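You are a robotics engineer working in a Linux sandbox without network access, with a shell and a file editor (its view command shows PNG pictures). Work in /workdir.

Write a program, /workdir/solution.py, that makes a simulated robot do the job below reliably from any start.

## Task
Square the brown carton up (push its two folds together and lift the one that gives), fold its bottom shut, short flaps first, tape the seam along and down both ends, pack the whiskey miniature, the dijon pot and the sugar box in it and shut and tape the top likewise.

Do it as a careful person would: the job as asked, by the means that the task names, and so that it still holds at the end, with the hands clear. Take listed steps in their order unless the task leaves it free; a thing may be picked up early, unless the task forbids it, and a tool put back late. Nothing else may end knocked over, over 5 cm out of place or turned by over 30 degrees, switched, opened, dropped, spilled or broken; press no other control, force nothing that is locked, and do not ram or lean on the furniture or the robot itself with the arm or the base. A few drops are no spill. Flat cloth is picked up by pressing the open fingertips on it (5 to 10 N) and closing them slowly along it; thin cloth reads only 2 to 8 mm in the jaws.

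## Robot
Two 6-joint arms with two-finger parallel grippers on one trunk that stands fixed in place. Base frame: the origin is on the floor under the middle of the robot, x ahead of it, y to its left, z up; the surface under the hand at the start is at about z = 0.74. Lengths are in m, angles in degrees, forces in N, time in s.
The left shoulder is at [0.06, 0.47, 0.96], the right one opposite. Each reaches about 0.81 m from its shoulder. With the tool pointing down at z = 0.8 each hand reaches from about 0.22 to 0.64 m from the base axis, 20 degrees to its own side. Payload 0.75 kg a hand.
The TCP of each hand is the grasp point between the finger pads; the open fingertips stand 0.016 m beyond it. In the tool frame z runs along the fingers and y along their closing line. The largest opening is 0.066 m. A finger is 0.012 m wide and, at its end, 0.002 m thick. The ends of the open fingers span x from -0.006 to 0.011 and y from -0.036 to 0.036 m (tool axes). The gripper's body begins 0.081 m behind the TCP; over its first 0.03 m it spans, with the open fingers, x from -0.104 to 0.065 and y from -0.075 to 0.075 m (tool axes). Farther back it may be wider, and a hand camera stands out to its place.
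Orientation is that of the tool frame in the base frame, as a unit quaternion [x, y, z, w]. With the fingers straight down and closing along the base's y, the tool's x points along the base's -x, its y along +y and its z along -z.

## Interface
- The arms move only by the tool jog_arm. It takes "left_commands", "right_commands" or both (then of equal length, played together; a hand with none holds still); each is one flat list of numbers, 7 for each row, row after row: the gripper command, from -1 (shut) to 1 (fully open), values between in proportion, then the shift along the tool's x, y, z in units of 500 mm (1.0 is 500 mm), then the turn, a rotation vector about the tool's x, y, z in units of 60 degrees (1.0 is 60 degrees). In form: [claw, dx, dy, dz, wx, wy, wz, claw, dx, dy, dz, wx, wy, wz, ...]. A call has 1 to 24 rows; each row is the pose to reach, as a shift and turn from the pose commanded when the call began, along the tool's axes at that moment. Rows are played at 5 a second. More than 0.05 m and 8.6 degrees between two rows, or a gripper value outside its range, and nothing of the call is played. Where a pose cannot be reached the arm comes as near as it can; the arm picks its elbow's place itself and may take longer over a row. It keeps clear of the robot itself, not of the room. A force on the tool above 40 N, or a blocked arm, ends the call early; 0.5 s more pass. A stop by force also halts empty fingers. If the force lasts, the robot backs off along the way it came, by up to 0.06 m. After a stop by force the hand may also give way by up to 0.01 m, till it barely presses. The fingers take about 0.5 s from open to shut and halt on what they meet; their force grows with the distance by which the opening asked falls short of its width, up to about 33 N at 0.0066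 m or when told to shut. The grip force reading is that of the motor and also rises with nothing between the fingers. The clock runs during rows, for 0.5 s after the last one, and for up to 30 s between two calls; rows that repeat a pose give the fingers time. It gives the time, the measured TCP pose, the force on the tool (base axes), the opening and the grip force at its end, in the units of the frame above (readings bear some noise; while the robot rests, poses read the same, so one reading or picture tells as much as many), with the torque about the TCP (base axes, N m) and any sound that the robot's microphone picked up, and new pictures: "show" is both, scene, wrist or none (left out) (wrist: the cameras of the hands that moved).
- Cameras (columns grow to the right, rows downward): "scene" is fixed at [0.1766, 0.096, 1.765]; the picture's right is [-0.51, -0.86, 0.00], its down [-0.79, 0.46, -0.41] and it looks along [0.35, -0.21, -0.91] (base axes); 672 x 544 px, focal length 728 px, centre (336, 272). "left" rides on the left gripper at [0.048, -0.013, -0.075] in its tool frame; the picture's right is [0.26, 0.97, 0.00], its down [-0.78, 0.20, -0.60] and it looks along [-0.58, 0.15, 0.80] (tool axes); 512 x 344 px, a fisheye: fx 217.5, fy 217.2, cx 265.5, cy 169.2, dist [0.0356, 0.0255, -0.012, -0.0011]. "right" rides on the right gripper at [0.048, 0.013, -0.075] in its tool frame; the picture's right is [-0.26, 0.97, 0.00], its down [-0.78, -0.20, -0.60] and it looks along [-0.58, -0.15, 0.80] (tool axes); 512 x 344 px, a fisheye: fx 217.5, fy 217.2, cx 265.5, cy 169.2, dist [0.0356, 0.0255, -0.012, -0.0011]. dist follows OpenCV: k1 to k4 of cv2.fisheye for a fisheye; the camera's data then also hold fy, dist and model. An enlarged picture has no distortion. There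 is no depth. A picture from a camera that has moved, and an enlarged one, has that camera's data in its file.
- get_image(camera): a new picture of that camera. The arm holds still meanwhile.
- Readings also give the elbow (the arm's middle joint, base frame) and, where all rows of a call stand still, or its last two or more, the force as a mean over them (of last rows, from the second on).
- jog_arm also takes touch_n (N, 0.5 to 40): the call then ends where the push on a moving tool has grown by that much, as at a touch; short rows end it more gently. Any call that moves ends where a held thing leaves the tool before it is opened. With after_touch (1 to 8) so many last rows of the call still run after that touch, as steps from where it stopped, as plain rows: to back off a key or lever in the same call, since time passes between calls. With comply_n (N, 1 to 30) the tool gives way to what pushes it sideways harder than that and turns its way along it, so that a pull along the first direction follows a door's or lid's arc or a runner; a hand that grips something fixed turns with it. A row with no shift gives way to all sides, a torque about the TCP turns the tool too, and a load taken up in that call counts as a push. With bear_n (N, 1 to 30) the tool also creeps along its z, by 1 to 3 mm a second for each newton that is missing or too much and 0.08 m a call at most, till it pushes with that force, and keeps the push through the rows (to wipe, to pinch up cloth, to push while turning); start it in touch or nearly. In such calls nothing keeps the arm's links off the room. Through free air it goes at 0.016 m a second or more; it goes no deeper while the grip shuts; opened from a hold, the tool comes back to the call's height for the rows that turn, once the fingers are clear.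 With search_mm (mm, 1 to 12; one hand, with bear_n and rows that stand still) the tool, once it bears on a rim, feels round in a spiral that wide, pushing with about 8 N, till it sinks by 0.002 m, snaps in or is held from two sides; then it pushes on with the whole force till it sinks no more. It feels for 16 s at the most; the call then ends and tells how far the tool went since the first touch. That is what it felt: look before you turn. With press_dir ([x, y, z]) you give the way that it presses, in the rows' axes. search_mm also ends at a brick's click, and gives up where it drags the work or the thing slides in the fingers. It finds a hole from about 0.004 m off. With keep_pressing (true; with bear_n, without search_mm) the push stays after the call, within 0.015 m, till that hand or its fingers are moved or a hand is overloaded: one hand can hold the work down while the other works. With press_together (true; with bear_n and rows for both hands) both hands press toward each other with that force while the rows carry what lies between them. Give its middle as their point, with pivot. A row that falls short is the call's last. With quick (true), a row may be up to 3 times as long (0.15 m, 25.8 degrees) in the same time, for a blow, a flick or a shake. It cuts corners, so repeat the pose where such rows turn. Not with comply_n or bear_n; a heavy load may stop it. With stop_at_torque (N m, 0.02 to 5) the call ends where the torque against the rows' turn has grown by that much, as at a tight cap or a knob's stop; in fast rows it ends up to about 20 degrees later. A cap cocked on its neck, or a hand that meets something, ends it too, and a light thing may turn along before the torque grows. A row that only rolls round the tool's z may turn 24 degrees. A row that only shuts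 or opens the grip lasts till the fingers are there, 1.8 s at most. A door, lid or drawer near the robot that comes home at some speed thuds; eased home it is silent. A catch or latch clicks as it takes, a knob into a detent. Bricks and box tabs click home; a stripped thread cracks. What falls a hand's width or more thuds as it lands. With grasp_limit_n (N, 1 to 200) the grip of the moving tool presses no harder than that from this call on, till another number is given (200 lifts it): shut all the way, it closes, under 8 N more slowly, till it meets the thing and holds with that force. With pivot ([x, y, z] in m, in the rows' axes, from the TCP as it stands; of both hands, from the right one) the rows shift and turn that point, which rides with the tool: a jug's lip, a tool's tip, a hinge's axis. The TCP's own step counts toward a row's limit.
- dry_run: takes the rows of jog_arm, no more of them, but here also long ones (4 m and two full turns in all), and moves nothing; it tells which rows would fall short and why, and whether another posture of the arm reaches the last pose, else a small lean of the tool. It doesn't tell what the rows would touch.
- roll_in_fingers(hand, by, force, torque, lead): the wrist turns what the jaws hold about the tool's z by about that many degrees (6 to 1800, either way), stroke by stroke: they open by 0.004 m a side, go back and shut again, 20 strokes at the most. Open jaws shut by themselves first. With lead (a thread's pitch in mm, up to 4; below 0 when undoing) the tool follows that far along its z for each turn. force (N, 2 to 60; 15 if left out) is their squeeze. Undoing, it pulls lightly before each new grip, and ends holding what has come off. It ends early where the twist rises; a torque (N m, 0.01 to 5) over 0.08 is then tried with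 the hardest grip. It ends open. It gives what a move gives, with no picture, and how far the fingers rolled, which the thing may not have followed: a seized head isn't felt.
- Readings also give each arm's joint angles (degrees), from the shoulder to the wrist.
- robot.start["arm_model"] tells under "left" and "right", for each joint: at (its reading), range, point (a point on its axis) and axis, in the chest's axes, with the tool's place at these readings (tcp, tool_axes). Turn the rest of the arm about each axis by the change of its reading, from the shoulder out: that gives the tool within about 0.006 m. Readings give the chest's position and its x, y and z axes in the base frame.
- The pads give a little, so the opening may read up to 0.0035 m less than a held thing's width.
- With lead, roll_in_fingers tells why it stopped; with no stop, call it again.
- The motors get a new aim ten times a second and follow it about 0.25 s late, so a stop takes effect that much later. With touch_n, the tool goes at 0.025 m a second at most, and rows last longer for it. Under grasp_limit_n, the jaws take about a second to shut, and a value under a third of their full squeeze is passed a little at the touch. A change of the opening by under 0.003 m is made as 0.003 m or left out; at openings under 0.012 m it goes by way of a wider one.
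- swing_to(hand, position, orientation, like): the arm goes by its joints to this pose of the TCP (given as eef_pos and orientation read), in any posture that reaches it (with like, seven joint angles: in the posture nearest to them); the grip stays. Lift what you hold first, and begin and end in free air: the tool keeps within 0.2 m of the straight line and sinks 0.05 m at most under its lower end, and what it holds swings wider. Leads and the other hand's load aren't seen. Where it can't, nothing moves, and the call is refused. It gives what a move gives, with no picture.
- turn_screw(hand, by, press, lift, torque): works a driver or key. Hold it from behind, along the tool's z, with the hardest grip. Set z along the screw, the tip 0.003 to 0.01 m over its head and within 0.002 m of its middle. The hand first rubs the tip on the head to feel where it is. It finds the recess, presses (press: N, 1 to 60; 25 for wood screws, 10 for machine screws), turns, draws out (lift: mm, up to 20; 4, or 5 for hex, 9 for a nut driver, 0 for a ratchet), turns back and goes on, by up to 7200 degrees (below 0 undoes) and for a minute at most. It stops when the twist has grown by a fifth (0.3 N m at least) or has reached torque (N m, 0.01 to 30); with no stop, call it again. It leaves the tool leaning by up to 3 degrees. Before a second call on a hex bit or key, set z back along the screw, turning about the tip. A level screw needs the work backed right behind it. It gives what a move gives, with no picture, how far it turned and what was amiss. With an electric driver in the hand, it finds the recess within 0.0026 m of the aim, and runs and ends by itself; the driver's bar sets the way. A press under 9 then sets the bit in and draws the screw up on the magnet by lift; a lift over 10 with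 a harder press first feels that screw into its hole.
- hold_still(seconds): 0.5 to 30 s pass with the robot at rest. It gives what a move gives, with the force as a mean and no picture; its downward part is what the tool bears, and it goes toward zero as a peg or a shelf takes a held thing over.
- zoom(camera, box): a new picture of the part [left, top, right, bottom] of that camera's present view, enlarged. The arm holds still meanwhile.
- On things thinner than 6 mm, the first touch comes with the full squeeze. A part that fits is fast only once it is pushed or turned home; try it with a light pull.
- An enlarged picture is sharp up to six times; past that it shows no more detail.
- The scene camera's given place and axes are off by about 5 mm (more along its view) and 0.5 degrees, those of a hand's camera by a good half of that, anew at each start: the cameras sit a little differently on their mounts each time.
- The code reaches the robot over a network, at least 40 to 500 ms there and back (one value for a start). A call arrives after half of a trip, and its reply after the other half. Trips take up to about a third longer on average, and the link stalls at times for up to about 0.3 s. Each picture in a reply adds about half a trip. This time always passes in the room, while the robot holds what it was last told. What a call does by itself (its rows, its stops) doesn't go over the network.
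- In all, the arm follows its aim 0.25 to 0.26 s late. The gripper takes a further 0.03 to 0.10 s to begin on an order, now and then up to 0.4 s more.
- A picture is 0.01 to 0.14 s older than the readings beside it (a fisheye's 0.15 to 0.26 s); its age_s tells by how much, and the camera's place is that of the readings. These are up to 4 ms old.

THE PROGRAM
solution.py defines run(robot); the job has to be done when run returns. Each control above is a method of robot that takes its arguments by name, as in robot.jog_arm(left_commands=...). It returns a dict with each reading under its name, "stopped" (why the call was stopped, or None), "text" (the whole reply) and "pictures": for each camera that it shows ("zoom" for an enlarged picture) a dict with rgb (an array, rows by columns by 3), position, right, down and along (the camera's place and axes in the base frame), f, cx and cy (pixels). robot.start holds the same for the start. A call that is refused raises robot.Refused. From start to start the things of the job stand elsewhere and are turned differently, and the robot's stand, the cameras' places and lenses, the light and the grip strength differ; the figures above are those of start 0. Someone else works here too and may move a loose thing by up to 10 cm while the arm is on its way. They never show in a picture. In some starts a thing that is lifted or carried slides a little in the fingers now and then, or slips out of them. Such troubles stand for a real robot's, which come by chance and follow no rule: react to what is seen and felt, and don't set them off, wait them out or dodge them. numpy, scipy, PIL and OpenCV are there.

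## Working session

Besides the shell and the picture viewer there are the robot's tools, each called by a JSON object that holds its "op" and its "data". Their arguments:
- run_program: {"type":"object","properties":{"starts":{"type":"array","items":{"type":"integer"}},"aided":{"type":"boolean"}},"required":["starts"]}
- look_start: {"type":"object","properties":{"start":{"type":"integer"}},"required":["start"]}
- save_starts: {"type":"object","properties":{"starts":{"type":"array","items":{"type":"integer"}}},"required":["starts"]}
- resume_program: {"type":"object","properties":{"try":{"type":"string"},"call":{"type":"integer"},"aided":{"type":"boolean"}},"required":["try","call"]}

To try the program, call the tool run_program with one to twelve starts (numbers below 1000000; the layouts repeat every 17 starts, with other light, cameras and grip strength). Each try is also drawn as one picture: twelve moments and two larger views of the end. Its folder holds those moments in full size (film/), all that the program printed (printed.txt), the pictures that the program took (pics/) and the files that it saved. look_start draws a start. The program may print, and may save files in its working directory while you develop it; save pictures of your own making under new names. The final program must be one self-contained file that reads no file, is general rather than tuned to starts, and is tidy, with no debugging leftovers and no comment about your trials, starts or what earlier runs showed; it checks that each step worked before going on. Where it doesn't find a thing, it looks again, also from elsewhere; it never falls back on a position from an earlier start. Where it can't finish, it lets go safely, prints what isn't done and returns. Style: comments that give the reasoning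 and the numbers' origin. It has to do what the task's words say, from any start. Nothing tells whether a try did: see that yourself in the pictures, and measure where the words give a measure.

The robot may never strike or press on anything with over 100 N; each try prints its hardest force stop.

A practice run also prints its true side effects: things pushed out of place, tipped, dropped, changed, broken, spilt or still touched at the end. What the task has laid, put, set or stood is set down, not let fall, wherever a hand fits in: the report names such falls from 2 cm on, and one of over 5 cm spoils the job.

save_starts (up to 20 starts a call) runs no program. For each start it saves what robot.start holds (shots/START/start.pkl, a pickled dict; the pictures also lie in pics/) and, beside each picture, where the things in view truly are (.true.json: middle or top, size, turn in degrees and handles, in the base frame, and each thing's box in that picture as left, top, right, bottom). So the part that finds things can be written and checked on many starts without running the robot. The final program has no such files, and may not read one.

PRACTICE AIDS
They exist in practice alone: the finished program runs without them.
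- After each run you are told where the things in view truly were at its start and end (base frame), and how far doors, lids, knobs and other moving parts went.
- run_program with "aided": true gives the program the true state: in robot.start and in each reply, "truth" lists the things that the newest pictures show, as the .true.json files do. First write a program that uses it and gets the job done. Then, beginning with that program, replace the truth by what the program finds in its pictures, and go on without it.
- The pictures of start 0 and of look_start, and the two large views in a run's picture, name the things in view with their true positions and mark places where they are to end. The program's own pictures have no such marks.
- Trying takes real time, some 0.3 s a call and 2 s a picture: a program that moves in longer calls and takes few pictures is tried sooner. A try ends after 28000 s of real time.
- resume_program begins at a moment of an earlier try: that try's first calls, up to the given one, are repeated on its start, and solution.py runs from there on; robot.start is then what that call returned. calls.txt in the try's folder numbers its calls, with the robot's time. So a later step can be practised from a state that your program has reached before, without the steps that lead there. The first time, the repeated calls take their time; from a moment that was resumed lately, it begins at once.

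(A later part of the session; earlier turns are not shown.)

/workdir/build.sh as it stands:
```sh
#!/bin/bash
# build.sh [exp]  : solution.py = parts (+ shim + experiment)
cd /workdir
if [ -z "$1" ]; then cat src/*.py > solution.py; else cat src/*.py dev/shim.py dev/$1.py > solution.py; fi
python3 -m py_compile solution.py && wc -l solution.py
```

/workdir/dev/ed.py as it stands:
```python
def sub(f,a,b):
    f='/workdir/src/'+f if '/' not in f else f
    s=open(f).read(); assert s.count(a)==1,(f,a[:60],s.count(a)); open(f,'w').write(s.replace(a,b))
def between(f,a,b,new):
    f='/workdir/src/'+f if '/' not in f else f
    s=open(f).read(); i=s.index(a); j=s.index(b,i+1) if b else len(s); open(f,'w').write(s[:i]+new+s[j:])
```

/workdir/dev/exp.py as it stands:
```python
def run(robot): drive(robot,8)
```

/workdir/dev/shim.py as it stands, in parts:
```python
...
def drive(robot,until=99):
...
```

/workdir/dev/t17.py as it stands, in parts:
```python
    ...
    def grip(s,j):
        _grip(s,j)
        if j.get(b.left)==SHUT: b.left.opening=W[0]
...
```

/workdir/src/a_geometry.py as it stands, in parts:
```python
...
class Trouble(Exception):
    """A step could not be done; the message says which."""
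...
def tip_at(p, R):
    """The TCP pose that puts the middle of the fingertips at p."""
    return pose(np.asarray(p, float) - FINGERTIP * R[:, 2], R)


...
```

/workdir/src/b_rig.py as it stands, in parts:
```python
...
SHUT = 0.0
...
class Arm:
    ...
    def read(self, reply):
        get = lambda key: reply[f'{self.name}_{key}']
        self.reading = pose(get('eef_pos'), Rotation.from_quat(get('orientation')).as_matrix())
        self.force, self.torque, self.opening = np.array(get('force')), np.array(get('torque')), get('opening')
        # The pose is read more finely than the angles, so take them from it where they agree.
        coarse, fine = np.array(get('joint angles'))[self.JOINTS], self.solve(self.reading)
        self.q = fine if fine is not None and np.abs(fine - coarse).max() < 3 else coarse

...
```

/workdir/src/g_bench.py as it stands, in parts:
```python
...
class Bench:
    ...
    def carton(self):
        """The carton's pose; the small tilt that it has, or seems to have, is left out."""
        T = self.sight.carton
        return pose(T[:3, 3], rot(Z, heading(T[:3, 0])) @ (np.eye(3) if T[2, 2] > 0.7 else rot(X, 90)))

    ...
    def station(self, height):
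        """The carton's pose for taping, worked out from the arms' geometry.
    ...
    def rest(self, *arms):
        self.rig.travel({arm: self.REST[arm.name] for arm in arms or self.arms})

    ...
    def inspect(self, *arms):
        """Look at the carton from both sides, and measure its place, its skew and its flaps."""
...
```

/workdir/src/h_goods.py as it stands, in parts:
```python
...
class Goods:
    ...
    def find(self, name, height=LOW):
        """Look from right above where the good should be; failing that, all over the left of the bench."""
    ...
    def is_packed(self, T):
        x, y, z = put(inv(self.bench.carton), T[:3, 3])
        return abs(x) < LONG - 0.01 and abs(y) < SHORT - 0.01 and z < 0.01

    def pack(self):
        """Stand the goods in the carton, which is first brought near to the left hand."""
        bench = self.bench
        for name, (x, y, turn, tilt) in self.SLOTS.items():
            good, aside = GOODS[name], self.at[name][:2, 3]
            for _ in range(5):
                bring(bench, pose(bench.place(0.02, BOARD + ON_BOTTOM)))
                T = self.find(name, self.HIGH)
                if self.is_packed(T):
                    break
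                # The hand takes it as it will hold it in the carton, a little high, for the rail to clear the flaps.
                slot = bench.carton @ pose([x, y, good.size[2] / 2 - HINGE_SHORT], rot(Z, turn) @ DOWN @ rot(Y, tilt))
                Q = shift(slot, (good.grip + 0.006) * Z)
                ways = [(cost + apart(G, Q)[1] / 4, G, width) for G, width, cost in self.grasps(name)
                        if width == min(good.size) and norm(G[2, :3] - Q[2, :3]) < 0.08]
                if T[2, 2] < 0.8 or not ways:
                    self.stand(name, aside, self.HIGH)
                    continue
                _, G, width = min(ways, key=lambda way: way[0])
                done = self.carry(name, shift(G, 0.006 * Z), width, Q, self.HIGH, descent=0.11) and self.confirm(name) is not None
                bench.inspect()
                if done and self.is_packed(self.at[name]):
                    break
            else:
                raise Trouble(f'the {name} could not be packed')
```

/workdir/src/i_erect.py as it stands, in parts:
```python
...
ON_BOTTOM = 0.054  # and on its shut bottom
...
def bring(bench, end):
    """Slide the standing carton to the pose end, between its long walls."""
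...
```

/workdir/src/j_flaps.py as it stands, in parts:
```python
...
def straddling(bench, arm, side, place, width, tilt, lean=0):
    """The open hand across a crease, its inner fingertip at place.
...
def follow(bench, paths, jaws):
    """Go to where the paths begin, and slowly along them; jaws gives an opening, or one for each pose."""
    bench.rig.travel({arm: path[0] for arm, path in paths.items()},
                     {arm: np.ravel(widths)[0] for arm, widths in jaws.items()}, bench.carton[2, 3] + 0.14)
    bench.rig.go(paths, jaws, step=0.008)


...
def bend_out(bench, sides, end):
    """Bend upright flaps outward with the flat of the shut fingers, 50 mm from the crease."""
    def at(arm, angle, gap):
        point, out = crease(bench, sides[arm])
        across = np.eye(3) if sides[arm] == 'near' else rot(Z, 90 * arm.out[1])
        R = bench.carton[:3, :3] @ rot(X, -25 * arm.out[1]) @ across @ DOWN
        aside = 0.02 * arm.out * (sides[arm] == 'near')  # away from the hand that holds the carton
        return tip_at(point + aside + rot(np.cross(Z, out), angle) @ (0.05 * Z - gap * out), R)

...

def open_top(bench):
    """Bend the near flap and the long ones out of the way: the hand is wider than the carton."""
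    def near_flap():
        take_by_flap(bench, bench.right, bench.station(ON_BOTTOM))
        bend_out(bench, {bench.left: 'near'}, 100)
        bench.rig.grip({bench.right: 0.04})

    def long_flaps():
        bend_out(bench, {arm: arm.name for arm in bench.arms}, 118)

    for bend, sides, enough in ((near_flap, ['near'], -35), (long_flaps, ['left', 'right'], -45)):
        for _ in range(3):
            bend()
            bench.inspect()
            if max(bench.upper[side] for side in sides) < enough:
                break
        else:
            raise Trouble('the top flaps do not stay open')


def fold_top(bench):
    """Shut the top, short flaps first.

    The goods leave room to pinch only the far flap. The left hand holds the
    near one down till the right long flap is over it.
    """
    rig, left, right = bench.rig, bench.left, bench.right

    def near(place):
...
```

```bash
cd /workdir && cat src/k_tape.py
```

```text
# ---------------------------------------------------------------------------
# The tape gun, in the right hand
# ---------------------------------------------------------------------------

class Gun:
    GRIP = pose([-0.2, 0.0345, -0.003], DOWN)  # the hand on the handle, next to the frame
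    HANDLE_WIDTH = 0.021
    ROLLER = 0.012
    UPRIGHT = np.column_stack([-Z, X, -Y])  # roller down, tape roll away from the robot

    def __init__(self, bench):
        self.bench, self.rig, self.sight, self.arm = bench, bench.rig, bench.sight, bench.right
        self.home = None       # where it lay at first
        self.hand = self.GRIP  # the hand's pose in the gun's frame

    def find(self):
        """Look down on the gun from close by; first where it last lay, then all over the right of the bench."""
        middle = (HUB + HANDLE) / 2
        places = [] if self.home is None else [put(self.home, middle)]
        places += [put(self.bench.board, [x, y, 0.03]) for y in (-0.31, -0.45, -0.17) for x in (0, -0.12, 0.12)]
        for place in places:
            for _ in range(3):
                self.rig.travel({self.arm: self.arm.viewing(place, 0.28 * Z - 0.05 * X)}, {self.arm: OPEN})
                T, quality = find_gun(self.sight.picture('right')) or (None, 0)
                if quality < 0.5:
                    break
                if norm((put(T, middle) - place)[:2]) < 0.05:
                    return T
                place = put(T, middle)
        raise Trouble('the tape gun is not to be found')

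    def rising(self, lying):
        """The hand's way from the lying gun to the upright one.

        Lifted level, the gun would swivel in the fingers; so it is raised about its nose,
        which stays on the board till the gun hangs steeply, and swung round on it.
        """
        nose, turn = lying[:2, 3], heading(lying[:3, 0])
        spot = np.array([0.4, -0.44])  # ahead of the shoulder, where the wrist can point at the carton
        stages = [(nose, turn, up) for up in (0, 5, 10, 20)]
        stages += [(nose + t * (spot - nose), turn + t * (-90 - turn), min(40, 28 + 40 * t))
                   for t in np.linspace(0, 1, 10)]
        stages += [(spot, -90, up) for up in range(45, 91, 5)]
        return [pose([*p, BOARD + GUN_HALF_WIDTH * cos(up) + self.ROLLER * sin(up) + max(0, up - 70) * 0.0015],
                     rot(Z, t) @ rot(Y, up)) @ self.GRIP for p, t, up in stages]

    def take(self):
        arm, rig = self.arm, self.rig
        for _ in range(4):
            T = self.find()
            self.home = T if self.home is None else self.home
            way = self.rising(T)
            rig.travel({arm: shift(way[0], 0.05 * Z)}, {arm: 0.05}, Goods.LOW)
            if rig.feel(arm, way[0], 12, 0.004) < 0.004:
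                rig.grip({arm: SHUT})
                if abs(arm.opening - self.HANDLE_WIDTH) < 0.004:
                    arm.holding, self.hand = 'tape gun', self.GRIP
                    rig.go({arm: way}, step=0.015)
                    rig.by({arm: 0.08 * Z})
                    return
            rig.grip({arm: OPEN})
            rig.by({arm: 0.06 * Z})
        raise Trouble('the hand does not get hold of the tape gun')

    def put_back(self):
        arm, rig = self.arm, self.rig
        way = [shift(T, 0.004 * Z) for T in self.rising(self.home)[::-1]]
        rig.go({arm: [shift(way[0], (arm.goal - way[0])[2, 3] * Z), shift(way[0], 0.01 * Z)]})
        rig.go({arm: way}, step=0.015)
        arm.holding = None
        rig.grip({arm: 0.05})
        rig.by({arm: 0.08 * Z})

    def measure(self):
        """See with the scene camera how the gun hangs: it slides and swivels a little in the fingers."""
        for _ in range(4):
            T = self.arm.pose @ inv(self.hand)
            middle = project(self.sight.picture('scene'), put(T, HUB * [1, 0.4, 0]))
            pic = self.sight.picture('scene', [*(middle - [130, 105]).clip(0), *np.minimum(middle + [130, 105], [672, 544])])
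            # The parts are taken about the grip, since that is what it turns about.
            grip = self.hand[:3, 3]
            parts = [(np.subtract(middle, grip), *size) for middle, *size in GUN]
            seen, quality = fit_solid(pic, Edges(pic), parts, T @ pose(grip), [0.004, 0.003, 0.002, 4, 3, 2], tries=3)
            print('gun q',round(quality,2))
            if quality > 0.42:
                self.hand = inv(seen @ pose(-grip)) @ self.arm.pose
                return
            self.rig.by({self.arm: 0.01 * Z - 0.03 * X})
        raise Trouble('the tape gun is not to be seen in the hand')

    def at(self, top, u, w, slant, pry=0):
        """The hand's pose that has the roller u along the seam and w over the top, the handle slanting ahead.

        The roller is pressed sideways by turning the hand on by pry, which forces the jaws apart.
        """
        T = top @ pose([u, 0, w], rot(Y, -slant) @ self.UPRIGHT) @ self.hand
        return about(T, T[:3, 3], top[:3, 1], pry)

    def move(self, top, *stages):
        """Through the air, by these (u, w, slant)."""
        self.rig.reach({self.arm: [self.at(top, *stage) for stage in stages]}, step=0.01)

    def roll(self, top, *stages):
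        """On the carton, by these (u, w, slant, pry)."""
        n=self.rig.heard.copy()
        self.rig.go({self.arm: [self.at(top, *stage) for stage in stages]}, step=0.005, turn=2.5)
        spy_gun(top,(stages[-1],dict(self.rig.heard-n),self.arm.opening))

    def press(self, top, u, w, slant, torque):
        """Pry the roller against an end wall till the twist has grown by torque; returns the angle."""
        free = self.arm.torque
        for pry in np.sign(u) * np.arange(17, 36, 3):
            self.roll(top, (u, w, slant, pry))
            if abs((self.arm.torque - free) @ top[:3, 1]) > torque:
                break
        return pry

    def settle(self, top):
        """With the roller bearing on the top, the hand's height tells how far the gun has slid down."""
        slid = (inv(top) @ self.arm.pose @ inv(self.hand))[2, 3] - self.ROLLER
        self.hand = shift(self.hand, -max(slid, 0) * X)
        return slid


def hold_seam(bench, top):
    """The open left hand presses both long flaps down at the near end, a fingertip on each."""
    def at(w):
        return top @ tip_at([-0.065, 0, w], rot(Y, -40) @ DOWN)

    bench.rig.travel({bench.left: at(0.058)}, {bench.left: OPEN}, top[2, 3] + 0.07)
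    # The flaps push back with about 15 N, and the tilted hand gives 20 mm to that.
    bench.rig.go({bench.left: at(-0.018)}, step=0.006)


def hold_aside(bench, top):
    """Once the tape holds the flaps, the left hand makes way and steadies the carton beside the seam."""
    def at(w):
        return top @ tip_at([0.02, 0.052, w], slanted(bench.left, 54))

    rig, left = bench.rig, bench.left
    rig.by({left: 0.04 * Z}, step=0.008)
    rig.go({left: [shift(left.goal, 0.1 * Y + 0.02 * Z), shift(at(0.04), 0.03 * Y), at(0.02)]}, {left: SHUT})
    rig.go({left: at(-0.02)}, step=0.006)


def lay_strip(bench, gun, far_rips):
    """One strip: up the far end, along the seam and down the near end.

    The tape sticks where the roller presses with 4 N or more, and rips off the roll audibly for every
    25 mm of that. far_rips is how many rips the far end is still owed; what it is owed afterwards is returned.
    """
    rig, top = bench.rig, bench.top
    end = LONG + CARD / 2 + gun.ROLLER  # where the roller touches an end wall
    bench.rest(bench.left)
    over = gun.at(top, end + 0.02, 0.04, 12)
    rig.reach({gun.arm: [shift(gun.arm.goal, max(0, (over - gun.arm.goal)[2, 3]) * Z), shift(over, -0.12 * Y), over]})
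    gun.measure()
    hold_seam(bench, top)

    for torque in (1.1, 1.3, 1.5):
        if far_rips > 0:
            gun.move(top, (end + 0.02, 0.03, 10), (end + 0.02, -0.056, 10))
            before = rig.heard['rip']
            pry = gun.press(top, end - 0.008, -0.054, 8, torque)
            gun.roll(top, (end - 0.008, -0.004, 8, pry), (end + 0.004, 0.0, 6))
            far_rips -= rig.heard['rip'] - before

    # The flaps' ends make a notch that would catch the roller. So it hops over, lands and rolls back to the edge.
    # At a slant of 3 degrees, the push along the handle and the tape's drag balance about the grip.
    gun.move(top, (end + 0.004, 0.04, 3), (0.07, 0.04, 3))
    gun.roll(top, (0.07, 0.0, 3))
    if gun.settle(top) > -0.006:
        # Aiming 20 mm too low presses with about 10 N.
        gun.roll(top, (0.07, -0.008, 3), (0.088, -0.008, 3), (0.025, -0.008, 3))
        hold_aside(bench, top)
        gun.roll(top, (-0.085, -0.008, 3), (-0.1, -0.004, 3), (-end, 0.004, 3), (-end - 0.022, 0.008, 5))
        # The blade is 22 mm behind the roller; it clears the edge only from a slant of 38 degrees on.
        gun.move(top, (-end - 0.022, 0.008, 40), (-end - 0.015, -0.021, 50))
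        pry = gun.press(top, -end + 0.006, -0.021, 50, 0.9)
        gun.roll(top, (-end + 0.006, -0.05, 50, pry))
        # Righting the gun brings the blade against the tape.
        gun.roll(top, (-end + 0.006, -0.04, 20, pry))
        gun.roll(top, (-end - 0.04, -0.02, 20), (-end - 0.04, 0.02, 15))
        gun.roll(top, (-end - 0.02, 0.06, 10))
    rig.go({gun.arm: shift(gun.at(top, -0.05, 0.06, 5), -0.2 * Y)})
    rig.by({bench.left: 0.05 * Z + 0.02 * Y})
    return far_rips


def tape_shows(pic, point, along, across):
    """Does a band as wide as the tape (48 mm) stand out in colour from the card on both its sides?"""
    grid = np.linspace(-0.008, 0.008, 9)[:, None, None] * along + np.linspace(-0.06, 0.06, 61)[:, None] * across
    patch = cv2.remap(pic['rgb'], project(pic, point + grid).astype(np.float32), None, cv2.INTER_LINEAR)
    profile, contrast = np.median(np.log(patch + 8.0), 0), 0.0
    for k in range(24, 37):
        band, one, other = (np.median(profile[k + a:k + b], 0) for a, b in ((-10, 11), (-20, -13), (14, 21)))
        way = unit(2 * band - one - other + 1e-9)
        contrast = max(contrast, min((band - one) @ way, (band - other) @ way))
    print(round(contrast,2),end=' ')
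    # Tape gives 0.3 or more, bare card a tenth of that.
    return contrast > 0.15


def is_taped(bench):
    """Look at the seam and the near end. The far end is out of the cameras' reach; it is checked by ear."""
    arm, top = bench.right, bench.top
    bench.rig.travel({arm: arm.viewing(put(top, -0.04 * X), [-0.15, -0.06, 0.17], 20)}, {arm: OPEN}, top[2, 3] + 0.07)
    pic = bench.sight.picture(arm.name)
    along, across = top[:3, 0], top[:3, 1]
    return all([tape_shows(pic, put(top, u * X), along, across) for u in np.linspace(-0.086, 0.086, 8)]
               + [tape_shows(pic, put(top, [-LONG - CARD / 2, 0, w]), Z, across) for w in (-0.018, -0.04)])


def tape_seam(bench, gun):
    far_rips = 2
    for _ in range(3):
        bring(bench, bench.station(bench.carton[2, 3] - BOARD))
        gun.take()
        far_rips = lay_strip(bench, gun, far_rips)
        gun.put_back()
        bench.upper.update(left=90.0, right=90.0)
        bench.inspect()
        if far_rips <= 0 and min(bench.upper['left'], bench.upper['right']) > 75 and is_taped(bench):
            bench.upper.update(dict.fromkeys(SIDE_OF, 90.0))
            return
    raise Trouble('the tape does not stick all along')
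```

```bash
cd /workdir && echo 'def run(robot): drive(robot,11)' > dev/exp.py && ./build.sh exp && cat last.sh lastpics.sh
```

```text
2182 solution.py
#!/bin/bash
ls -d /workdir/runs/* | sort -V | tail -${1:-1}
#!/bin/bash
# lastpics.sh n cols width [pattern]
D=${RUN:-$(/workdir/last.sh)}
python3 /workdir/mont.py /workdir/v/a.png ${2:-3} ${3:-520} $(ls $D/pics/*.png | grep -E "${4:-.}" | tail -${1:-3})
tail -1 $D/calls.txt
```

{"op": "resume_program", "data": {"try": "093_start19", "call": 640, "aided": true}}

```text
start 19: the program ran to its end; ended at 1231 s after 190 calls; force stops 0; side effects: none; picture: runs/094_start19/film.png
truly, at the start (base frame, m): brown carton middle [0.321, -0.087, 0.754], turned -90.0 degrees; whiskey miniature middle [0.225, 0.2, 0.792], turned -15.0 degrees; brown carton inside top [0.277, -0.087, 0.825], turned -90.0 degrees; dijon pot middle [0.394, 0.209, 0.785], turned -51.0 degrees; sugar box middle [0.505, 0.086, 0.791], turned -151.0 degrees; brown carton left wall middle [0.321, -0.057, 0.76], turned to 2.0 degrees (shut 90.0, open 0.0); brown carton left top flap middle [0.404, -0.056, 0.76], turned to 0.0 degrees (shut 90.0, open 0.0); brown carton front top flap middle [0.408, -0.087, 0.754], turned to 0.0 degrees (shut 90.0, open 0.0); grey packing board middle [0.347, -0.157, 0.746], turned -90.0 degrees; brown carton left bottom flap middle [0.239, -0.057, 0.76], turned to 0.0 degrees (shut 90.0, open 0.0); brown carton back wall middle [0.322, -0.227, 0.763], turned to 178.0 degrees (shut 90.0, open 0.0); brown carton front bottom flap middle [0.235, -0.087, 0.754], turned to 0.0 degrees (shut 90.0, open 0.0); brown carton back top flap middle [0.408, -0.226, 0.763], turned to 0.0 degrees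 (shut 90.0, open 0.0); brown carton back bottom flap middle [0.236, -0.227, 0.763], turned to 0.0 degrees (shut 90.0, open 0.0); carton leaflet middle [0.671, -0.151, 0.873], turned -88.0 degrees; red tape gun middle [0.347, -0.472, 0.781], turned 0.0 degrees
truly, at the end (base frame, m): brown carton middle [0.373, -0.055, 0.804], turned -180.0 degrees; whiskey miniature middle [0.376, -0.023, 0.795], turned -14.0 degrees; brown carton inside top [0.373, 0.016, 0.76], turned -180.0 degrees; dijon pot middle [0.435, 0.456, 0.773], turned -51.0 degrees; sugar box middle [0.375, 0.047, 0.794], turned -90.0 degrees; brown carton front top flap middle [0.373, -0.085, 0.875], turned to -56.8 degrees (shut 90.0, open 0.0); brown carton left top flap middle [0.473, 0.017, 0.887], turned to 0.0 degrees (shut 90.0, open 0.0); brown carton back top flap middle [0.369, 0.116, 0.877], turned to -51.7 degrees (shut 90.0, open 0.0); brown carton right top flap middle [0.245, 0.015, 0.878], turned to -42.3 degrees (shut 90.0, open 0.0); brown carton back wall middle [0.369, 0.088, 0.804], turned to 91.4 degrees (shut 90.0, open 0.0); brown carton left wall middle [0.473, 0.017, 0.804], turned to 88.6 degrees (shut 90.0, open 0.0); brown carton right wall middle [0.269, 0.016, 0.804], turned to 88.6 degrees (shut 90.0, open 0.0); brown carton front bottom flap middle [0.373, -0.02, 0.754], turned to 90.0 degrees (shut 90.0, open 0.0); brown carton back bottom flap middle [0.369, 0.053, 0.754], turned to 90.0 degrees (shut 90.0, open 0.0); brown carton left bottom flap middle [0.437, 0.016, 0.757], turned to 89.7 degrees (shut 90.0, open 0.0); brown carton right bottom flap middle [0.305, 0.017, 0.757], turned to 89.7 degrees (shut 90.0, open 0.0)
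truly, parts that move: brown carton left wall turns from 90 (shut) to 0 (open) degrees: 2 at the start, 2 to 88.9 on the way, 88.6 at the end; brown carton left top flap turns from 90 (shut) to 0 (open) degrees: 0 at the start, 0 to 0 on the way, 0 at the end; brown carton front top flap turns from 90 (shut) to 0 (open) degrees: 0 at the start, -112.7 to 2.5 on the way, -56.8 at the end; brown carton left bottom flap turns from 90 (shut) to 0 (open) degrees: 0 at the start, 0 to 90 on the way, 89.7 at the end; brown carton back wall turns from 90 (shut) to 0 (open) degrees: 178 at the start, 91.1 to 178 on the way, 91.4 at the end; brown carton front bottom flap turns from 90 (shut) to 0 (open) degrees: 0 at the start, 0 to 90.4 on the way, 90 at the end; brown carton back top flap turns from 90 (shut) to 0 (open) degrees: 0 at the start, -103.2 to 2.2 on the way, -51.7 at the end; brown carton back bottom flap turns from 90 (shut) to 0 (open) degrees: 0 at the start, 0 to 90.3 on the way, 90 at the end
  inspect l0.71 r0.81 s0.85 skew -1 [0, 0, 0, 0] # 666 true [ 0.375 -0.049  0.804] yaw -0.6 err [2. 2. 1.] 0.2 backB=90 backT=0 backW=91 frontB=90 frontT=0 leftT=0 leftW=89 rightB=90 rightT=0 rightW=89
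D8#667
  inspect l0.69 r0.75 s0.72 skew -1 [0, -6, 0, -3] # 698 true [ 0.349 -0.046  0.804] yaw 14.0 err [4. 1. 1.] 0.0 backB=90 backT=-1 backW=91 frontB=90 frontT=-1 leftB=90 leftT=0 leftW=89 rightT=-7 rightW=89
  inspect l0.72 r0.76 s0.80 skew -2 [0, -42, -3, 0] # 728 true [ 0.362 -0.042  0.805] yaw 5.3 err [4. 0. 1.] 0.1 backB=90 backT=-1 backW=91 frontB=90 frontT=-0 leftB=90 leftT=0 leftW=89 rightT=-42 rightW=89
  inspect l0.71 r0.81 s0.81 skew -2 [0, -42, -51, -57] # 745 true [ 0.361 -0.046  0.804] yaw 5.6 err [4. 2. 2.] 0.4 backB=90 backT=-52 backW=91 frontB=90 frontT=-57 leftT=0 leftW=89 rightB=90 rightT=-42 rightW=89
D9#746
  inspect l0.75 r0.79 s0.82 skew -2 [0, -42, -51, -57] # 767 true [0.371 0.016 0.804] yaw 0.3 err [3. 2. 2.] 0.4 backB=90 backT=-52 backW=91 frontB=90 frontT=-57 leftT=0 leftW=89 rightB=90 rightT=-42 rightW=89
confirm sugar 1.0
confirm sugar 1.0
  inspect l0.71 r0.78 s0.80 skew -2 [0, -42, -51, -57] # 803 true [0.371 0.016 0.804] yaw 0.3 err [3. 2. 2.] 0.4 backB=90 backT=-52 backW=91 frontB=90 frontT=-57 leftT=0 leftW=89 rightB=90 rightT=-42 rightW=89
confirm whisk 0.77
  [stop] 829 stopped in row 13 (left hand): the arm was blocked (hand on the other arm); the commanded 
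TROUBLE in packing the goods # 829 : stopped in row 13 (left hand): the arm was blocked (hand on the other arm); the commanded pose is now the measured one
   # 830 true [0.371 0.016 0.804] yaw 0.3 err [3. 2. 2.] 0.4 backB=90 backT=-52 backW=91 frontB=90 frontT=-57 leftB=90 leftT=0 leftW=89 rightB=90 rightT=-42 rightW=89
```

View /workdir/runs/094_start19/film.png

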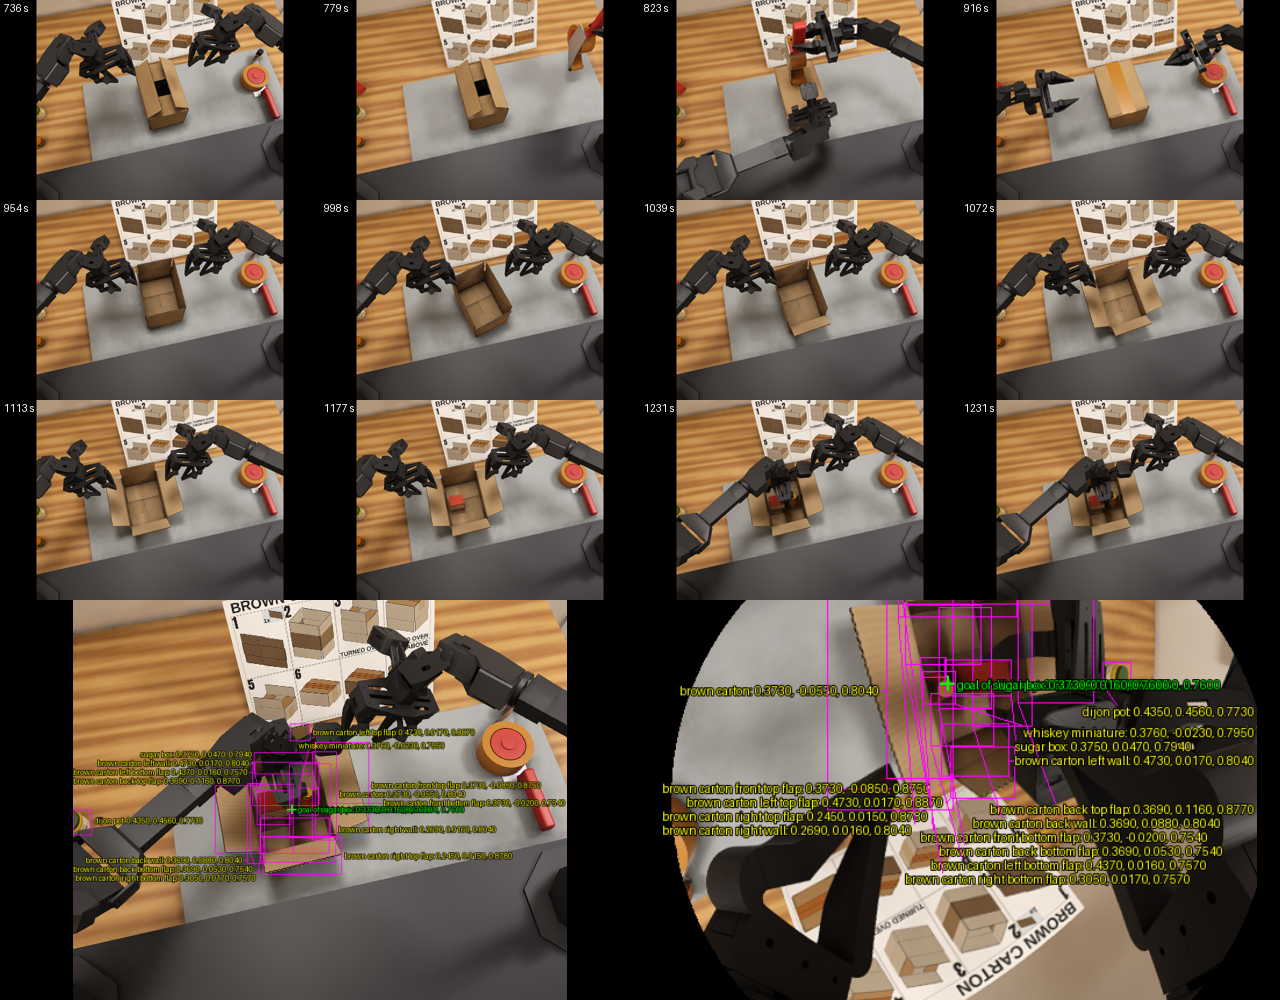

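```bash
cd /workdir && sed -n '667,700p' runs/094_start19/calls.txt | cut -c1-150; tail -8 runs/094_start19/calls.txt | cut -c1-200
```

```text
667 960.9 s hold_still
668 961.7 s jog_arm
669 963.8 s jog_arm
670 964.6 s jog_arm
671 965.4 s jog_arm
672 966.2 s jog_arm
673 967.0 s jog_arm
674 968.0 s jog_arm
675 968.8 s jog_arm
676 969.6 s jog_arm
677 970.4 s jog_arm
678 972.4 s jog_arm
679 974.4 s jog_arm
680 975.2 s jog_arm
681 976.0 s jog_arm
682 976.9 s jog_arm
683 977.7 s jog_arm
684 978.5 s jog_arm
685 980.5 s jog_arm
686 981.7 s jog_arm
687 982.5 s jog_arm
688 983.3 s jog_arm
689 988.0 s jog_arm
690 990.0 s jog_arm
691 992.1 s jog_arm
692 993.4 s jog_arm
693 995.8 s jog_arm
694 996.6 s jog_arm
695 997.4 s jog_arm
696 997.5 s get_image
697 997.6 s get_image
698 997.8 s get_image
699 1004.4 s jog_arm
700 1006.4 s jog_arm
823 1216.5 s jog_arm
824 1217.4 s jog_arm
825 1219.0 s jog_arm
826 1222.6 s jog_arm
827 1226.0 s jog_arm
828 1227.6 s jog_arm
829 1230.8 s jog_arm
830 1230.9 s get_image
```

```bash
cd /workdir && cat > /tmp/e.py <<'EOF'
exec(open('dev/ed.py').read())
between('src/j_flaps.py','def open_top(bench):','def fold_top(bench):','''def open_top(bench):
    """Bend the long flaps and the near one out of the way: the hand is wider than the carton."""
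    rig, left, right = bench.rig, bench.left, bench.right

    def long_flaps():
        bend_out(bench, {arm: arm.name for arm in bench.arms}, 118)

    def near_flap():
        # Held by the far flap, in line with the pull, the carton neither tips nor swivels.
        follow(bench, {right: [straddling(bench, right, 'far', (0, up), 0, 0, 20) for up in (0.085, 0.012)]},
               {right: 0.04})
        rig.grip({right: SHUT})
        bend_out(bench, {left: 'near'}, 105)
        rig.grip({right: 0.04})

    for bend, sides, enough in ((long_flaps, ['left', 'right'], -45), (near_flap, ['near'], -35)):
        for _ in range(3):
            bring(bench, bench.station(ON_BOTTOM))
            bend()
            bench.inspect()
            if max(bench.upper[side] for side in sides) < enough:
                break
        else:
            raise Trouble('the top flaps do not stay open')


''')
sub('src/j_flaps.py',"""        aside = 0.02 * arm.out * (sides[arm] == 'near')  # away from the hand that holds the carton
        return tip_at(point + aside + rot""","""        return tip_at(point + rot""")
sub('src/h_goods.py',"""                T = self.find(name, self.HIGH)
                if self.is_packed(T):""","""                bench.rest(bench.right)
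                T = self.find(name, self.HIGH)
                if self.is_packed(T):""")
sub('src/h_goods.py',"""                bench.inspect()
                if done""","""                bench.inspect(self.arm)
                if done""")
EOF
python3 /tmp/e.py; cat dev/ed.py; grep -n "def fold_top" src/j_flaps.py; cat dev/t17.py
```

```text
def sub(f,a,b):
    f='/workdir/src/'+f if '/' not in f else f
    s=open(f).read(); assert s.count(a)==1,(f,a[:60],s.count(a)); open(f,'w').write(s.replace(a,b))
def between(f,a,b,new):
    f='/workdir/src/'+f if '/' not in f else f
    s=open(f).read(); i=s.index(a); j=s.index(b,i+1) if b else len(s); open(f,'w').write(s[:i]+new+s[j:])
187:def fold_top(bench):
exec(open('/workdir/dev/fake.py').read())
spy_gun=lambda *a:None
import builtins
for bx,by in ((0.347,-0.157),(0.502,-0.31),(0.45,-0.1)):
    print('=====',bx,by)
    b=make(bx,by); b.rest(); LOG.clear(); b.sight.carton=b.station(ON_FLAPS); b.upper=dict.fromkeys(SIDE_OF,90.0); b.inspect()
    do('flip',lambda:turn_over(b))
    do('open',lambda:open_top(b))
    g=Goods(b); g.at={n:pose([*p,TABLE+GOODS[n].size[2]/2],rot(Z,30)) for n,p in zip(GOODS,g.ASIDE)}
    g.find=lambda n,h:g.at[n]; g.confirm=lambda n:g.at[n]
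    _grip=Rig.grip
    def grip(s,j):
        _grip(s,j)
        if j.get(b.left)==SHUT: b.left.opening=W[0]
    _carry=g.carry; W=[0]
    def carry(n,G,w,Q,h,descent=0.025):
        rig=b.rig; a=b.left
        rig.travel({a:g.hover(G)},{a:OPEN},h); rig.go({a:G}); rig.travel({a:shift(Q,descent*Z)},height=h); rig.go({a:Q}); g.at[n]=Q@inv(G)@g.at[n]
        rig.go({a:[shift(a.goal,descent*Z),a.above(a.goal,h)]}); return True
    g.carry=carry
    do('pack',g.pack)
    do('fold',lambda:fold_top(b))
    gun=Gun(b); gun.measure=lambda:None; gun.settle=lambda t:0; gun.find=lambda:pose([bx+0.14,by-0.36,BOARD+0.029])
    def press(top,u,w,s,t): gun.roll(top,(u,w,s,np.sign(u)*29)); b.rig.heard['rip']+=2; return np.sign(u)*29
    gun.press=press
    def tp():
        way=gun.rising(gun.find()); b.rig.travel({b.right:way[0]}); b.rig.go({b.right:way}); LOG.clear(); lay_strip(b,gun,2)
    do('tape',tp)
    b.rest(); LOG.clear()
```

```bash
cd /workdir && python3 dev/t17.py 2>&1 | cut -c1-200; echo 'def run(robot): drive(robot,11)' > dev/exp.py && ./build.sh exp
```

```text
===== 0.347 -0.157
flip
   l reach 0.527 at [0.36 0.07 1.09] margin 17 q 28..43 2..44 70..127 27..127 47..78 -158..67 low 0.772
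   r reach 0.482 at [ 0.36 -0.16  1.09] margin 13 q 13..33 4..40 86..128 29..112 65..79 -162..63 low 0.772
open
   l reach 0.521 at [ 0.29 -0.04  0.98] margin 40 q 43..70 15..30 73..98 13..29 36..66 28..135 low 0.829
   r reach 0.571 at [ 0.47 -0.05  0.96] margin 27 q 33..43 5..43 50..113 15..33 39..77 -55..123 low 0.837
pack
   l reach 0.562 at [0.36 0.05 0.98] margin 14 q -15..61 -18..44 55..143 -0..119 34..90 -161..61 low 0.776
   r reach 0.477 at [ 0.36 -0.09  1.02] margin 13 q -53..41 -8..42 87..128 -0..117 60..97 -162..25 low 0.779
fold
   l reach 0.529 at [ 0.29 -0.02  0.96] margin 12 q 18..90 4..42 70..127 -34..128 29..70 -163..28 low 0.779
   r reach 0.569 at [ 0.5  -0.04  0.97] margin 16 q -53..44 -8..47 51..123 -0..117 44..97 -159..16 low 0.779
tape
   l reach 0.559 at [ 0.29 -0.05  0.94] margin 22 q 5..79 -26..48 56..109 -45..92 19..98 -31..103 low 0.809
   r reach 0.544 at [ 0.51 -0.03  1.1 ] margin 14 q -24..73 -10..43 63..149 74..155 52..112 -69..87 low 0.890
===== 0.502 -0.31
flip
   l reach 0.579 at [0.42 0.04 1.09] margin 20 q 26..41 21..50 46..105 27..117 56..87 -147..75 low 0.772
   r reach 0.514 at [ 0.42 -0.18  1.09] margin 21 q 7..26 6..44 75..121 30..105 63..85 -154..64 low 0.772
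open
   l reach 0.574 at [ 0.43 -0.02  0.96] margin 27 q 41..64 29..43 49..80 14..28 43..74 29..135 low 0.829
   r reach 0.599 at [ 0.53 -0.08  0.95] margin 17 q 26..36 12..53 29..104 16..32 46..87 -59..117 low 0.837
pack
   l reach 0.590 at [0.42 0.05 0.98] margin 18 q -15..56 -18..52 37..143 -0..112 34..98 -152..56 low 0.776
   r reach 0.516 at [ 0.42 -0.1   1.02] margin 21 q -53..35 -8..47 74..116 0..109 61..97 -154..22 low 0.779
fold
   l reach 0.575 at [ 0.36 -0.03  0.96] margin 18 q 16..80 15..52 48..113 -31..107 39..79 -152..29 low 0.779
   r reach 0.582 at [ 0.56 -0.08  0.97] margin 17 q -53..37 -8..50 43..121 0..109 43..97 -158..11 low 0.779
tape
   l reach 0.567 at [ 0.35 -0.06  0.94] margin 20 q 5..73 -26..50 53..107 -46..69 29..98 -12..90 low 0.809
   r reach 0.551 at [ 0.57 -0.08  1.1 ] margin 14 q -24..67 -6..45 60..144 74..159 49..112 -69..88 low 0.890
===== 0.45 -0.1
flip
   l reach 0.564 at [0.4  0.05 1.09] margin 22 q 27..41 15..48 54..110 27..119 55..84 -150..72 low 0.772
   r reach 0.504 at [ 0.4  -0.18  1.09] margin 19 q 9..28 6..42 79..122 30..107 64..83 -156..64 low 0.772
open
   l reach 0.558 at [ 0.41 -0.01  0.96] margin 32 q 41..66 24..38 57..86 14..28 41..72 28..134 low 0.829
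   r reach 0.590 at [ 0.51 -0.07  0.96] margin 21 q 28..38 10..49 37..107 16..32 44..84 -58..118 low 0.837
pack
   l reach 0.586 at [0.41 0.05 0.98] margin 20 q -15..57 -18..49 41..143 -0..114 34..97 -155..57 low 0.776
   r reach 0.507 at [ 0.4  -0.09  1.02] margin 19 q -53..37 -8..45 78..120 0..111 60..97 -156..23 low 0.779
fold
   l reach 0.561 at [ 0.34 -0.03  0.96] margin 21 q 16..83 12..48 56..117 -32..112 41..76 -154..28 low 0.779
   r reach 0.578 at [ 0.54 -0.07  0.97] margin 17 q -53..39 -8..49 46..121 0..111 43..97 -158..12 low 0.779
tape
   l reach 0.564 at [ 0.33 -0.06  0.94] margin 21 q 5..75 -26..49 54..107 -46..75 27..98 -17..94 low 0.809
   r reach 0.548 at [ 0.55 -0.06  1.1 ] margin 14 q -24..69 -8..44 62..146 74..158 50..112 -69..87 low 0.890
2188 solution.py
```

{"op": "resume_program", "data": {"try": "094_start19", "call": 27, "aided": true}}

```text
start 19: the program ran to its end; ended at 844 s after 574 calls; force stops 0; side effects: none; picture: runs/095_start19/film.png
truly, at the start (base frame, m): brown carton middle [0.321, -0.087, 0.754], turned -90.0 degrees; whiskey miniature middle [0.225, 0.2, 0.792], turned -15.0 degrees; brown carton inside top [0.277, -0.087, 0.825], turned -90.0 degrees; dijon pot middle [0.394, 0.209, 0.785], turned -51.0 degrees; sugar box middle [0.505, 0.086, 0.791], turned -151.0 degrees; brown carton left wall middle [0.321, -0.057, 0.76], turned to 2.0 degrees (shut 90.0, open 0.0); brown carton left top flap middle [0.404, -0.056, 0.76], turned to 0.0 degrees (shut 90.0, open 0.0); brown carton front top flap middle [0.408, -0.087, 0.754], turned to 0.0 degrees (shut 90.0, open 0.0); grey packing board middle [0.347, -0.157, 0.746], turned -90.0 degrees; brown carton left bottom flap middle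 [0.239, -0.057, 0.76], turned to 0.0 degrees (shut 90.0, open 0.0); brown carton back wall middle [0.322, -0.227, 0.763], turned to 178.0 degrees (shut 90.0, open 0.0); brown carton front bottom flap middle [0.235, -0.087, 0.754], turned to 0.0 degrees (shut 90.0, open 0.0); brown carton back top flap middle [0.408, -0.226, 0.763], turned to 0.0 degrees (shut 90.0, open 0.0); brown carton back bottom flap middle [0.236, -0.227, 0.763], turned to 0.0 degrees (shut 90.0, open 0.0); carton leaflet middle [0.671, -0.151, 0.873], turned -88.0 degrees; red tape gun middle [0.347, -0.472, 0.781], turned 0.0 degrees
truly, at the end (base frame, m): brown carton middle [0.365, 0.034, 0.754], turned -89.0 degrees; whiskey miniature middle [0.295, 0.454, 0.78], turned -15.0 degrees; brown carton inside top [0.32, 0.034, 0.825], turned -89.0 degrees; dijon pot middle [0.43, 0.457, 0.773], turned -51.0 degrees; sugar box middle [0.55, 0.45, 0.779], turned -142.0 degrees; red tape gun middle [0.347, -0.472, 0.781], turned 0.0 degrees
truly, parts that move: brown carton left wall turns from 90 (shut) to 0 (open) degrees: 2 at the start, 2 to 2 on the way, 2 at the end; brown carton left top flap turns from 90 (shut) to 0 (open) degrees: 0 at the start, 0 to 0 on the way, 0 at the end; brown carton front top flap turns from 90 (shut) to 0 (open) degrees: 0 at the start, 0 to 0.1 on the way, 0.1 at the end; brown carton left bottom flap turns from 90 (shut) to 0 (open) degrees: 0 at the start, 0 to 0 on the way, 0 at the end; brown carton back wall turns from 90 (shut) to 0 (open) degrees: 178 at the start, 178 to 178 on the way, 178 at the end; brown carton front bottom flap turns from 90 (shut) to 0 (open) degrees: 0 at the start, 0 to 0.1 on the way, 0.1 at the end; brown carton back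 top flap turns from 90 (shut) to 0 (open) degrees: 0 at the start, 0 to 0 on the way, 0 at the end; brown carton back bottom flap turns from 90 (shut) to 0 (open) degrees: 0 at the start, 0 to 0 on the way, 0 at the end
confirm whisk 0.64
confirm dijon 0.89
confirm sugar 0.94
D1#168
  inspect l0.73 r0.75 s0.42! skew 0 [0, 0, 0, 0] # 201  backB=0 backT=0 backW=178 frontB=0 frontT=0 leftB=0 leftT=0 leftW=2
  ((2.4), (6.8), 39, 262) F 7 -4 [2.0];  -4.7 F 5 0 [2.0];
  ((2.9), (5.5), 39, 263) F 7 -5 [2.0];  -3.8 F 6 0 [2.0];
  ((1.1), (8.2), 39, 265) F 8 -4 [2.0];  -4.6 F 6 0 [2.0];
  ((3.0), (6.2), 39, 264) F 6 -4 [2.0];  -4.2 F 4 0 [2.0];
  80 F -6 -4 [2.0];  135 F 1 -5 [2.0];  inspect l0.73 r0.78 s0.42! skew 87 [0, 0, 0, 0] # 323  backB=0 backT=0 backW=178 frontB=0 frontT=0 leftB=0 leftT=0 leftW=2
  ((1.5), (7.1), 39, 261) F 8 -4 [2.0];  -3.9 F 5 0 [2.0];
  ((1.8), (5.4), 39, 264) F 8 -5 [2.0];  -4.8 F 6 0 [2.0];
  80 F -6 -5 [2.0];  135 F 0 -5 [2.0];  inspect l0.73 r0.76 s0.43! skew 87 [0, 0, 0, 0] # 404  backB=0 backT=0 backW=178 frontB=0 frontT=0 leftB=0 leftT=0 leftW=2
  ((2.2), (6.7), 39, 262) F 6 -4 [2.0];  -4.6 F 6 0 [2.0];
  80 F -6 -5 [2.0];  135 F 0 -6 [2.0];  inspect l0.73 r0.73 s0.43! skew 87 [0, 0, 0, 0] # 476  backB=0 backT=0 backW=178 frontB=0 frontT=0 leftB=0 leftT=0 leftW=2
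  ((2.2), (7.3), 39, 263) F 8 -4 [2.0];  -4.0 F 6 -1 [2.0];
  ((2.5), (5.4), 39, 261) F 8 -4 [2.0];  -2.7 F 6 0 [2.0];
  ((2.0), (8.7), 39, 263) F 7 -4 [2.0];  -4.1 F 6 0 [2.0];
  ((3.1), (5.7), 39, 262) F 8 -4 [2.0];  -4.2 F 6 0 [2.0];
  80 F -6 -6 [2.0];  135 F 1 -5 [2.0];  inspect l0.74 r0.72 s0.43! skew 87 [0, 0, 0, 0] # 600  backB=0 backT=0 backW=178 frontB=0 frontT=0 leftB=0 leftT=0 leftW=2
  ((1.7), (6.7), 39, 262) F 8 -4 [2.0];  -4.9 F 5 0 [2.0];
  80 F -5 -5 [2.0];  135 F 1 -6 [2.0];TROUBLE in squaring the carton up # 645 : the carton does not stay square
   # 646
```

{"op": "resume_program", "data": {"try": "094_start19", "call": 667, "aided": true}}

```text
start 19: the program ran to its end; ended at 1306 s after 196 calls; force stops 0; side effects: none; picture: runs/096_start19/film.png
truly, at the start (base frame, m): brown carton middle [0.321, -0.087, 0.754], turned -90.0 degrees; whiskey miniature middle [0.225, 0.2, 0.792], turned -15.0 degrees; brown carton inside top [0.277, -0.087, 0.825], turned -90.0 degrees; dijon pot middle [0.394, 0.209, 0.785], turned -51.0 degrees; sugar box middle [0.505, 0.086, 0.791], turned -151.0 degrees; brown carton left wall middle [0.321, -0.057, 0.76], turned to 2.0 degrees (shut 90.0, open 0.0); brown carton left top flap middle [0.404, -0.056, 0.76], turned to 0.0 degrees (shut 90.0, open 0.0); brown carton front top flap middle [0.408, -0.087, 0.754], turned to 0.0 degrees (shut 90.0, open 0.0); grey packing board middle [0.347, -0.157, 0.746], turned -90.0 degrees; brown carton left bottom flap middle [0.239, -0.057, 0.76], turned to 0.0 degrees (shut 90.0, open 0.0); brown carton back wall middle [0.322, -0.227, 0.763], turned to 178.0 degrees (shut 90.0, open 0.0); brown carton front bottom flap middle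 [0.235, -0.087, 0.754], turned to 0.0 degrees (shut 90.0, open 0.0); brown carton back top flap middle [0.408, -0.226, 0.763], turned to 0.0 degrees (shut 90.0, open 0.0); brown carton back bottom flap middle [0.236, -0.227, 0.763], turned to 0.0 degrees (shut 90.0, open 0.0); carton leaflet middle [0.671, -0.151, 0.873], turned -88.0 degrees; red tape gun middle [0.347, -0.472, 0.781], turned 0.0 degrees
truly, at the end (base frame, m): brown carton middle [0.375, -0.055, 0.804], turned -179.0 degrees; whiskey miniature middle [0.373, -0.017, 0.796], turned -14.0 degrees; dijon pot middle [0.312, 0.014, 0.792], turned -60.0 degrees; sugar box middle [0.37, 0.045, 0.794], turned -88.0 degrees; brown carton back top flap middle [0.37, 0.118, 0.875], turned to -55.5 degrees (shut 90.0, open 0.0); brown carton left top flap middle [0.475, 0.019, 0.887], turned to -0.9 degrees (shut 90.0, open 0.0); brown carton back wall middle [0.37, 0.089, 0.804], turned to 91.4 degrees (shut 90.0, open 0.0); brown carton right top flap middle [0.245, 0.015, 0.875], turned to -47.1 degrees (shut 90.0, open 0.0); brown carton front top flap middle [0.375, -0.084, 0.875], turned to -55.1 degrees (shut 90.0, open 0.0); brown carton right wall middle [0.271, 0.016, 0.804], turned to 88.6 degrees (shut 90.0, open 0.0); brown carton left wall middle [0.474, 0.019, 0.804], turned to 88.6 degrees (shut 90.0, open 0.0); brown carton back bottom flap middle [0.371, 0.053, 0.754], turned to 90.0 degrees (shut 90.0, open 0.0); brown carton right bottom flap middle [0.306, 0.017, 0.757], turned to 89.7 degrees (shut 90.0, open 0.0); brown carton left bottom flap middle [0.439, 0.017, 0.757], turned to 89.8 degrees (shut 90.0, open 0.0); brown carton front bottom flap middle [0.375, -0.019, 0.754],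 turned to 90.1 degrees (shut 90.0, open 0.0); grey packing board middle [0.347, -0.157, 0.746], turned -90.0 degrees
truly, parts that move: brown carton left wall turns from 90 (shut) to 0 (open) degrees: 2 at the start, 2 to 88.6 on the way, 88.6 at the end; brown carton left top flap turns from 90 (shut) to 0 (open) degrees: 0 at the start, -1 to 0 on the way, -0.9 at the end; brown carton front top flap turns from 90 (shut) to 0 (open) degrees: 0 at the start, -109.6 to 0.2 on the way, -55.1 at the end; brown carton left bottom flap turns from 90 (shut) to 0 (open) degrees: 0 at the start, 0 to 89.9 on the way, 89.8 at the end; brown carton back wall turns from 90 (shut) to 0 (open) degrees: 178 at the start, 91.4 to 178 on the way, 91.4 at the end; brown carton front bottom flap turns from 90 (shut) to 0 (open) degrees: 0 at the start, 0 to 90.2 on the way, 90.1 at the end; brown carton back top flap turns from 90 (shut) to 0 (open) degrees: 0 at the start, -110.1 to 1.3 on the way, -55.5 at the end; brown carton back bottom flap turns from 90 (shut) to 0 (open) degrees: 0 at the start, 0 to 90.2 on the way, 90 at the end
  inspect l0.73 r0.79 s0.84 skew -1 [0, 0, -57, -57] # 683 true [ 0.373 -0.049  0.804] yaw -1.1 err [3. 1. 1.] 0.6 backB=90 backT=-56 backW=91 frontB=90 frontT=-55 leftT=0 leftW=89 rightB=90 rightT=0 rightW=89
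  inspect l0.71 r0.78 s0.83 skew -1 [0, 0, -57, -57] # 702 true [ 0.372 -0.05   0.804] yaw 4.5 err [3. 1. 2.] 0.6 backB=90 backT=-56 backW=91 frontB=90 frontT=-55 leftT=0 leftW=89 rightB=90 rightT=0 rightW=89
  inspect l0.72 r0.79 s0.82 skew -1 [-3, -48, -57, -57] # 721 true [ 0.368 -0.049  0.804] yaw 3.9 err [3. 1. 2.] 0.5 backB=90 backT=-56 backW=91 frontB=90 frontT=-55 leftT=-1 leftW=89 rightB=90 rightT=-47 rightW=89
D9#722
  inspect l0.74 r0.79 s0.83 skew -1 [0, -48, -57, -54] # 739 true [0.372 0.018 0.804] yaw 0.8 err [2. 1. 2.] 0.4 backB=90 backT=-56 backW=91 frontB=90 frontT=-55 leftT=-1 leftW=89 rightB=90 rightT=-47 rightW=89
confirm sugar 1.0
confirm sugar 0.93
  inspect l0.76 s0.82 skew -1 [0, -45, -57, -60] # 779 true [0.372 0.018 0.804] yaw 0.8 err [2. 2. 1.] 0.5 backB=90 backT=-56 backW=91 frontB=90 frontT=-55 leftB=90 leftT=-1 leftW=89 rightB=90 rightT=-47 rightW=89
confirm whisk 0.77
confirm whisk 0.82
  inspect l0.76 s0.83 skew -1 [0, -45, -54, -57] # 821 true [0.372 0.018 0.804] yaw 0.8 err [2. 1. 2.] 0.5 backB=90 backT=-56 backW=91 frontB=90 frontT=-55 leftB=90 leftT=-1 leftW=89 rightB=90 rightT=-47 rightW=89
confirm dijon 0.9
confirm dijon 0.87
  inspect l0.75 s0.82 skew -1 [0, -45, -54, -60] # 862 true [0.372 0.018 0.804] yaw 0.8 err [1. 2. 1.] 0.4 backB=90 backT=-56 backW=91 frontB=90 frontT=-55 leftB=90 leftT=-1 leftW=89 rightB=90 rightT=-47 rightW=89
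D10#863
```

```bash
cd /workdir && cat > dev/exp.py <<'EOF'
spy_gun=lambda *a:None
def run(robot): drive(robot,13)
EOF
./build.sh exp
```

```text
2189 solution.py
```

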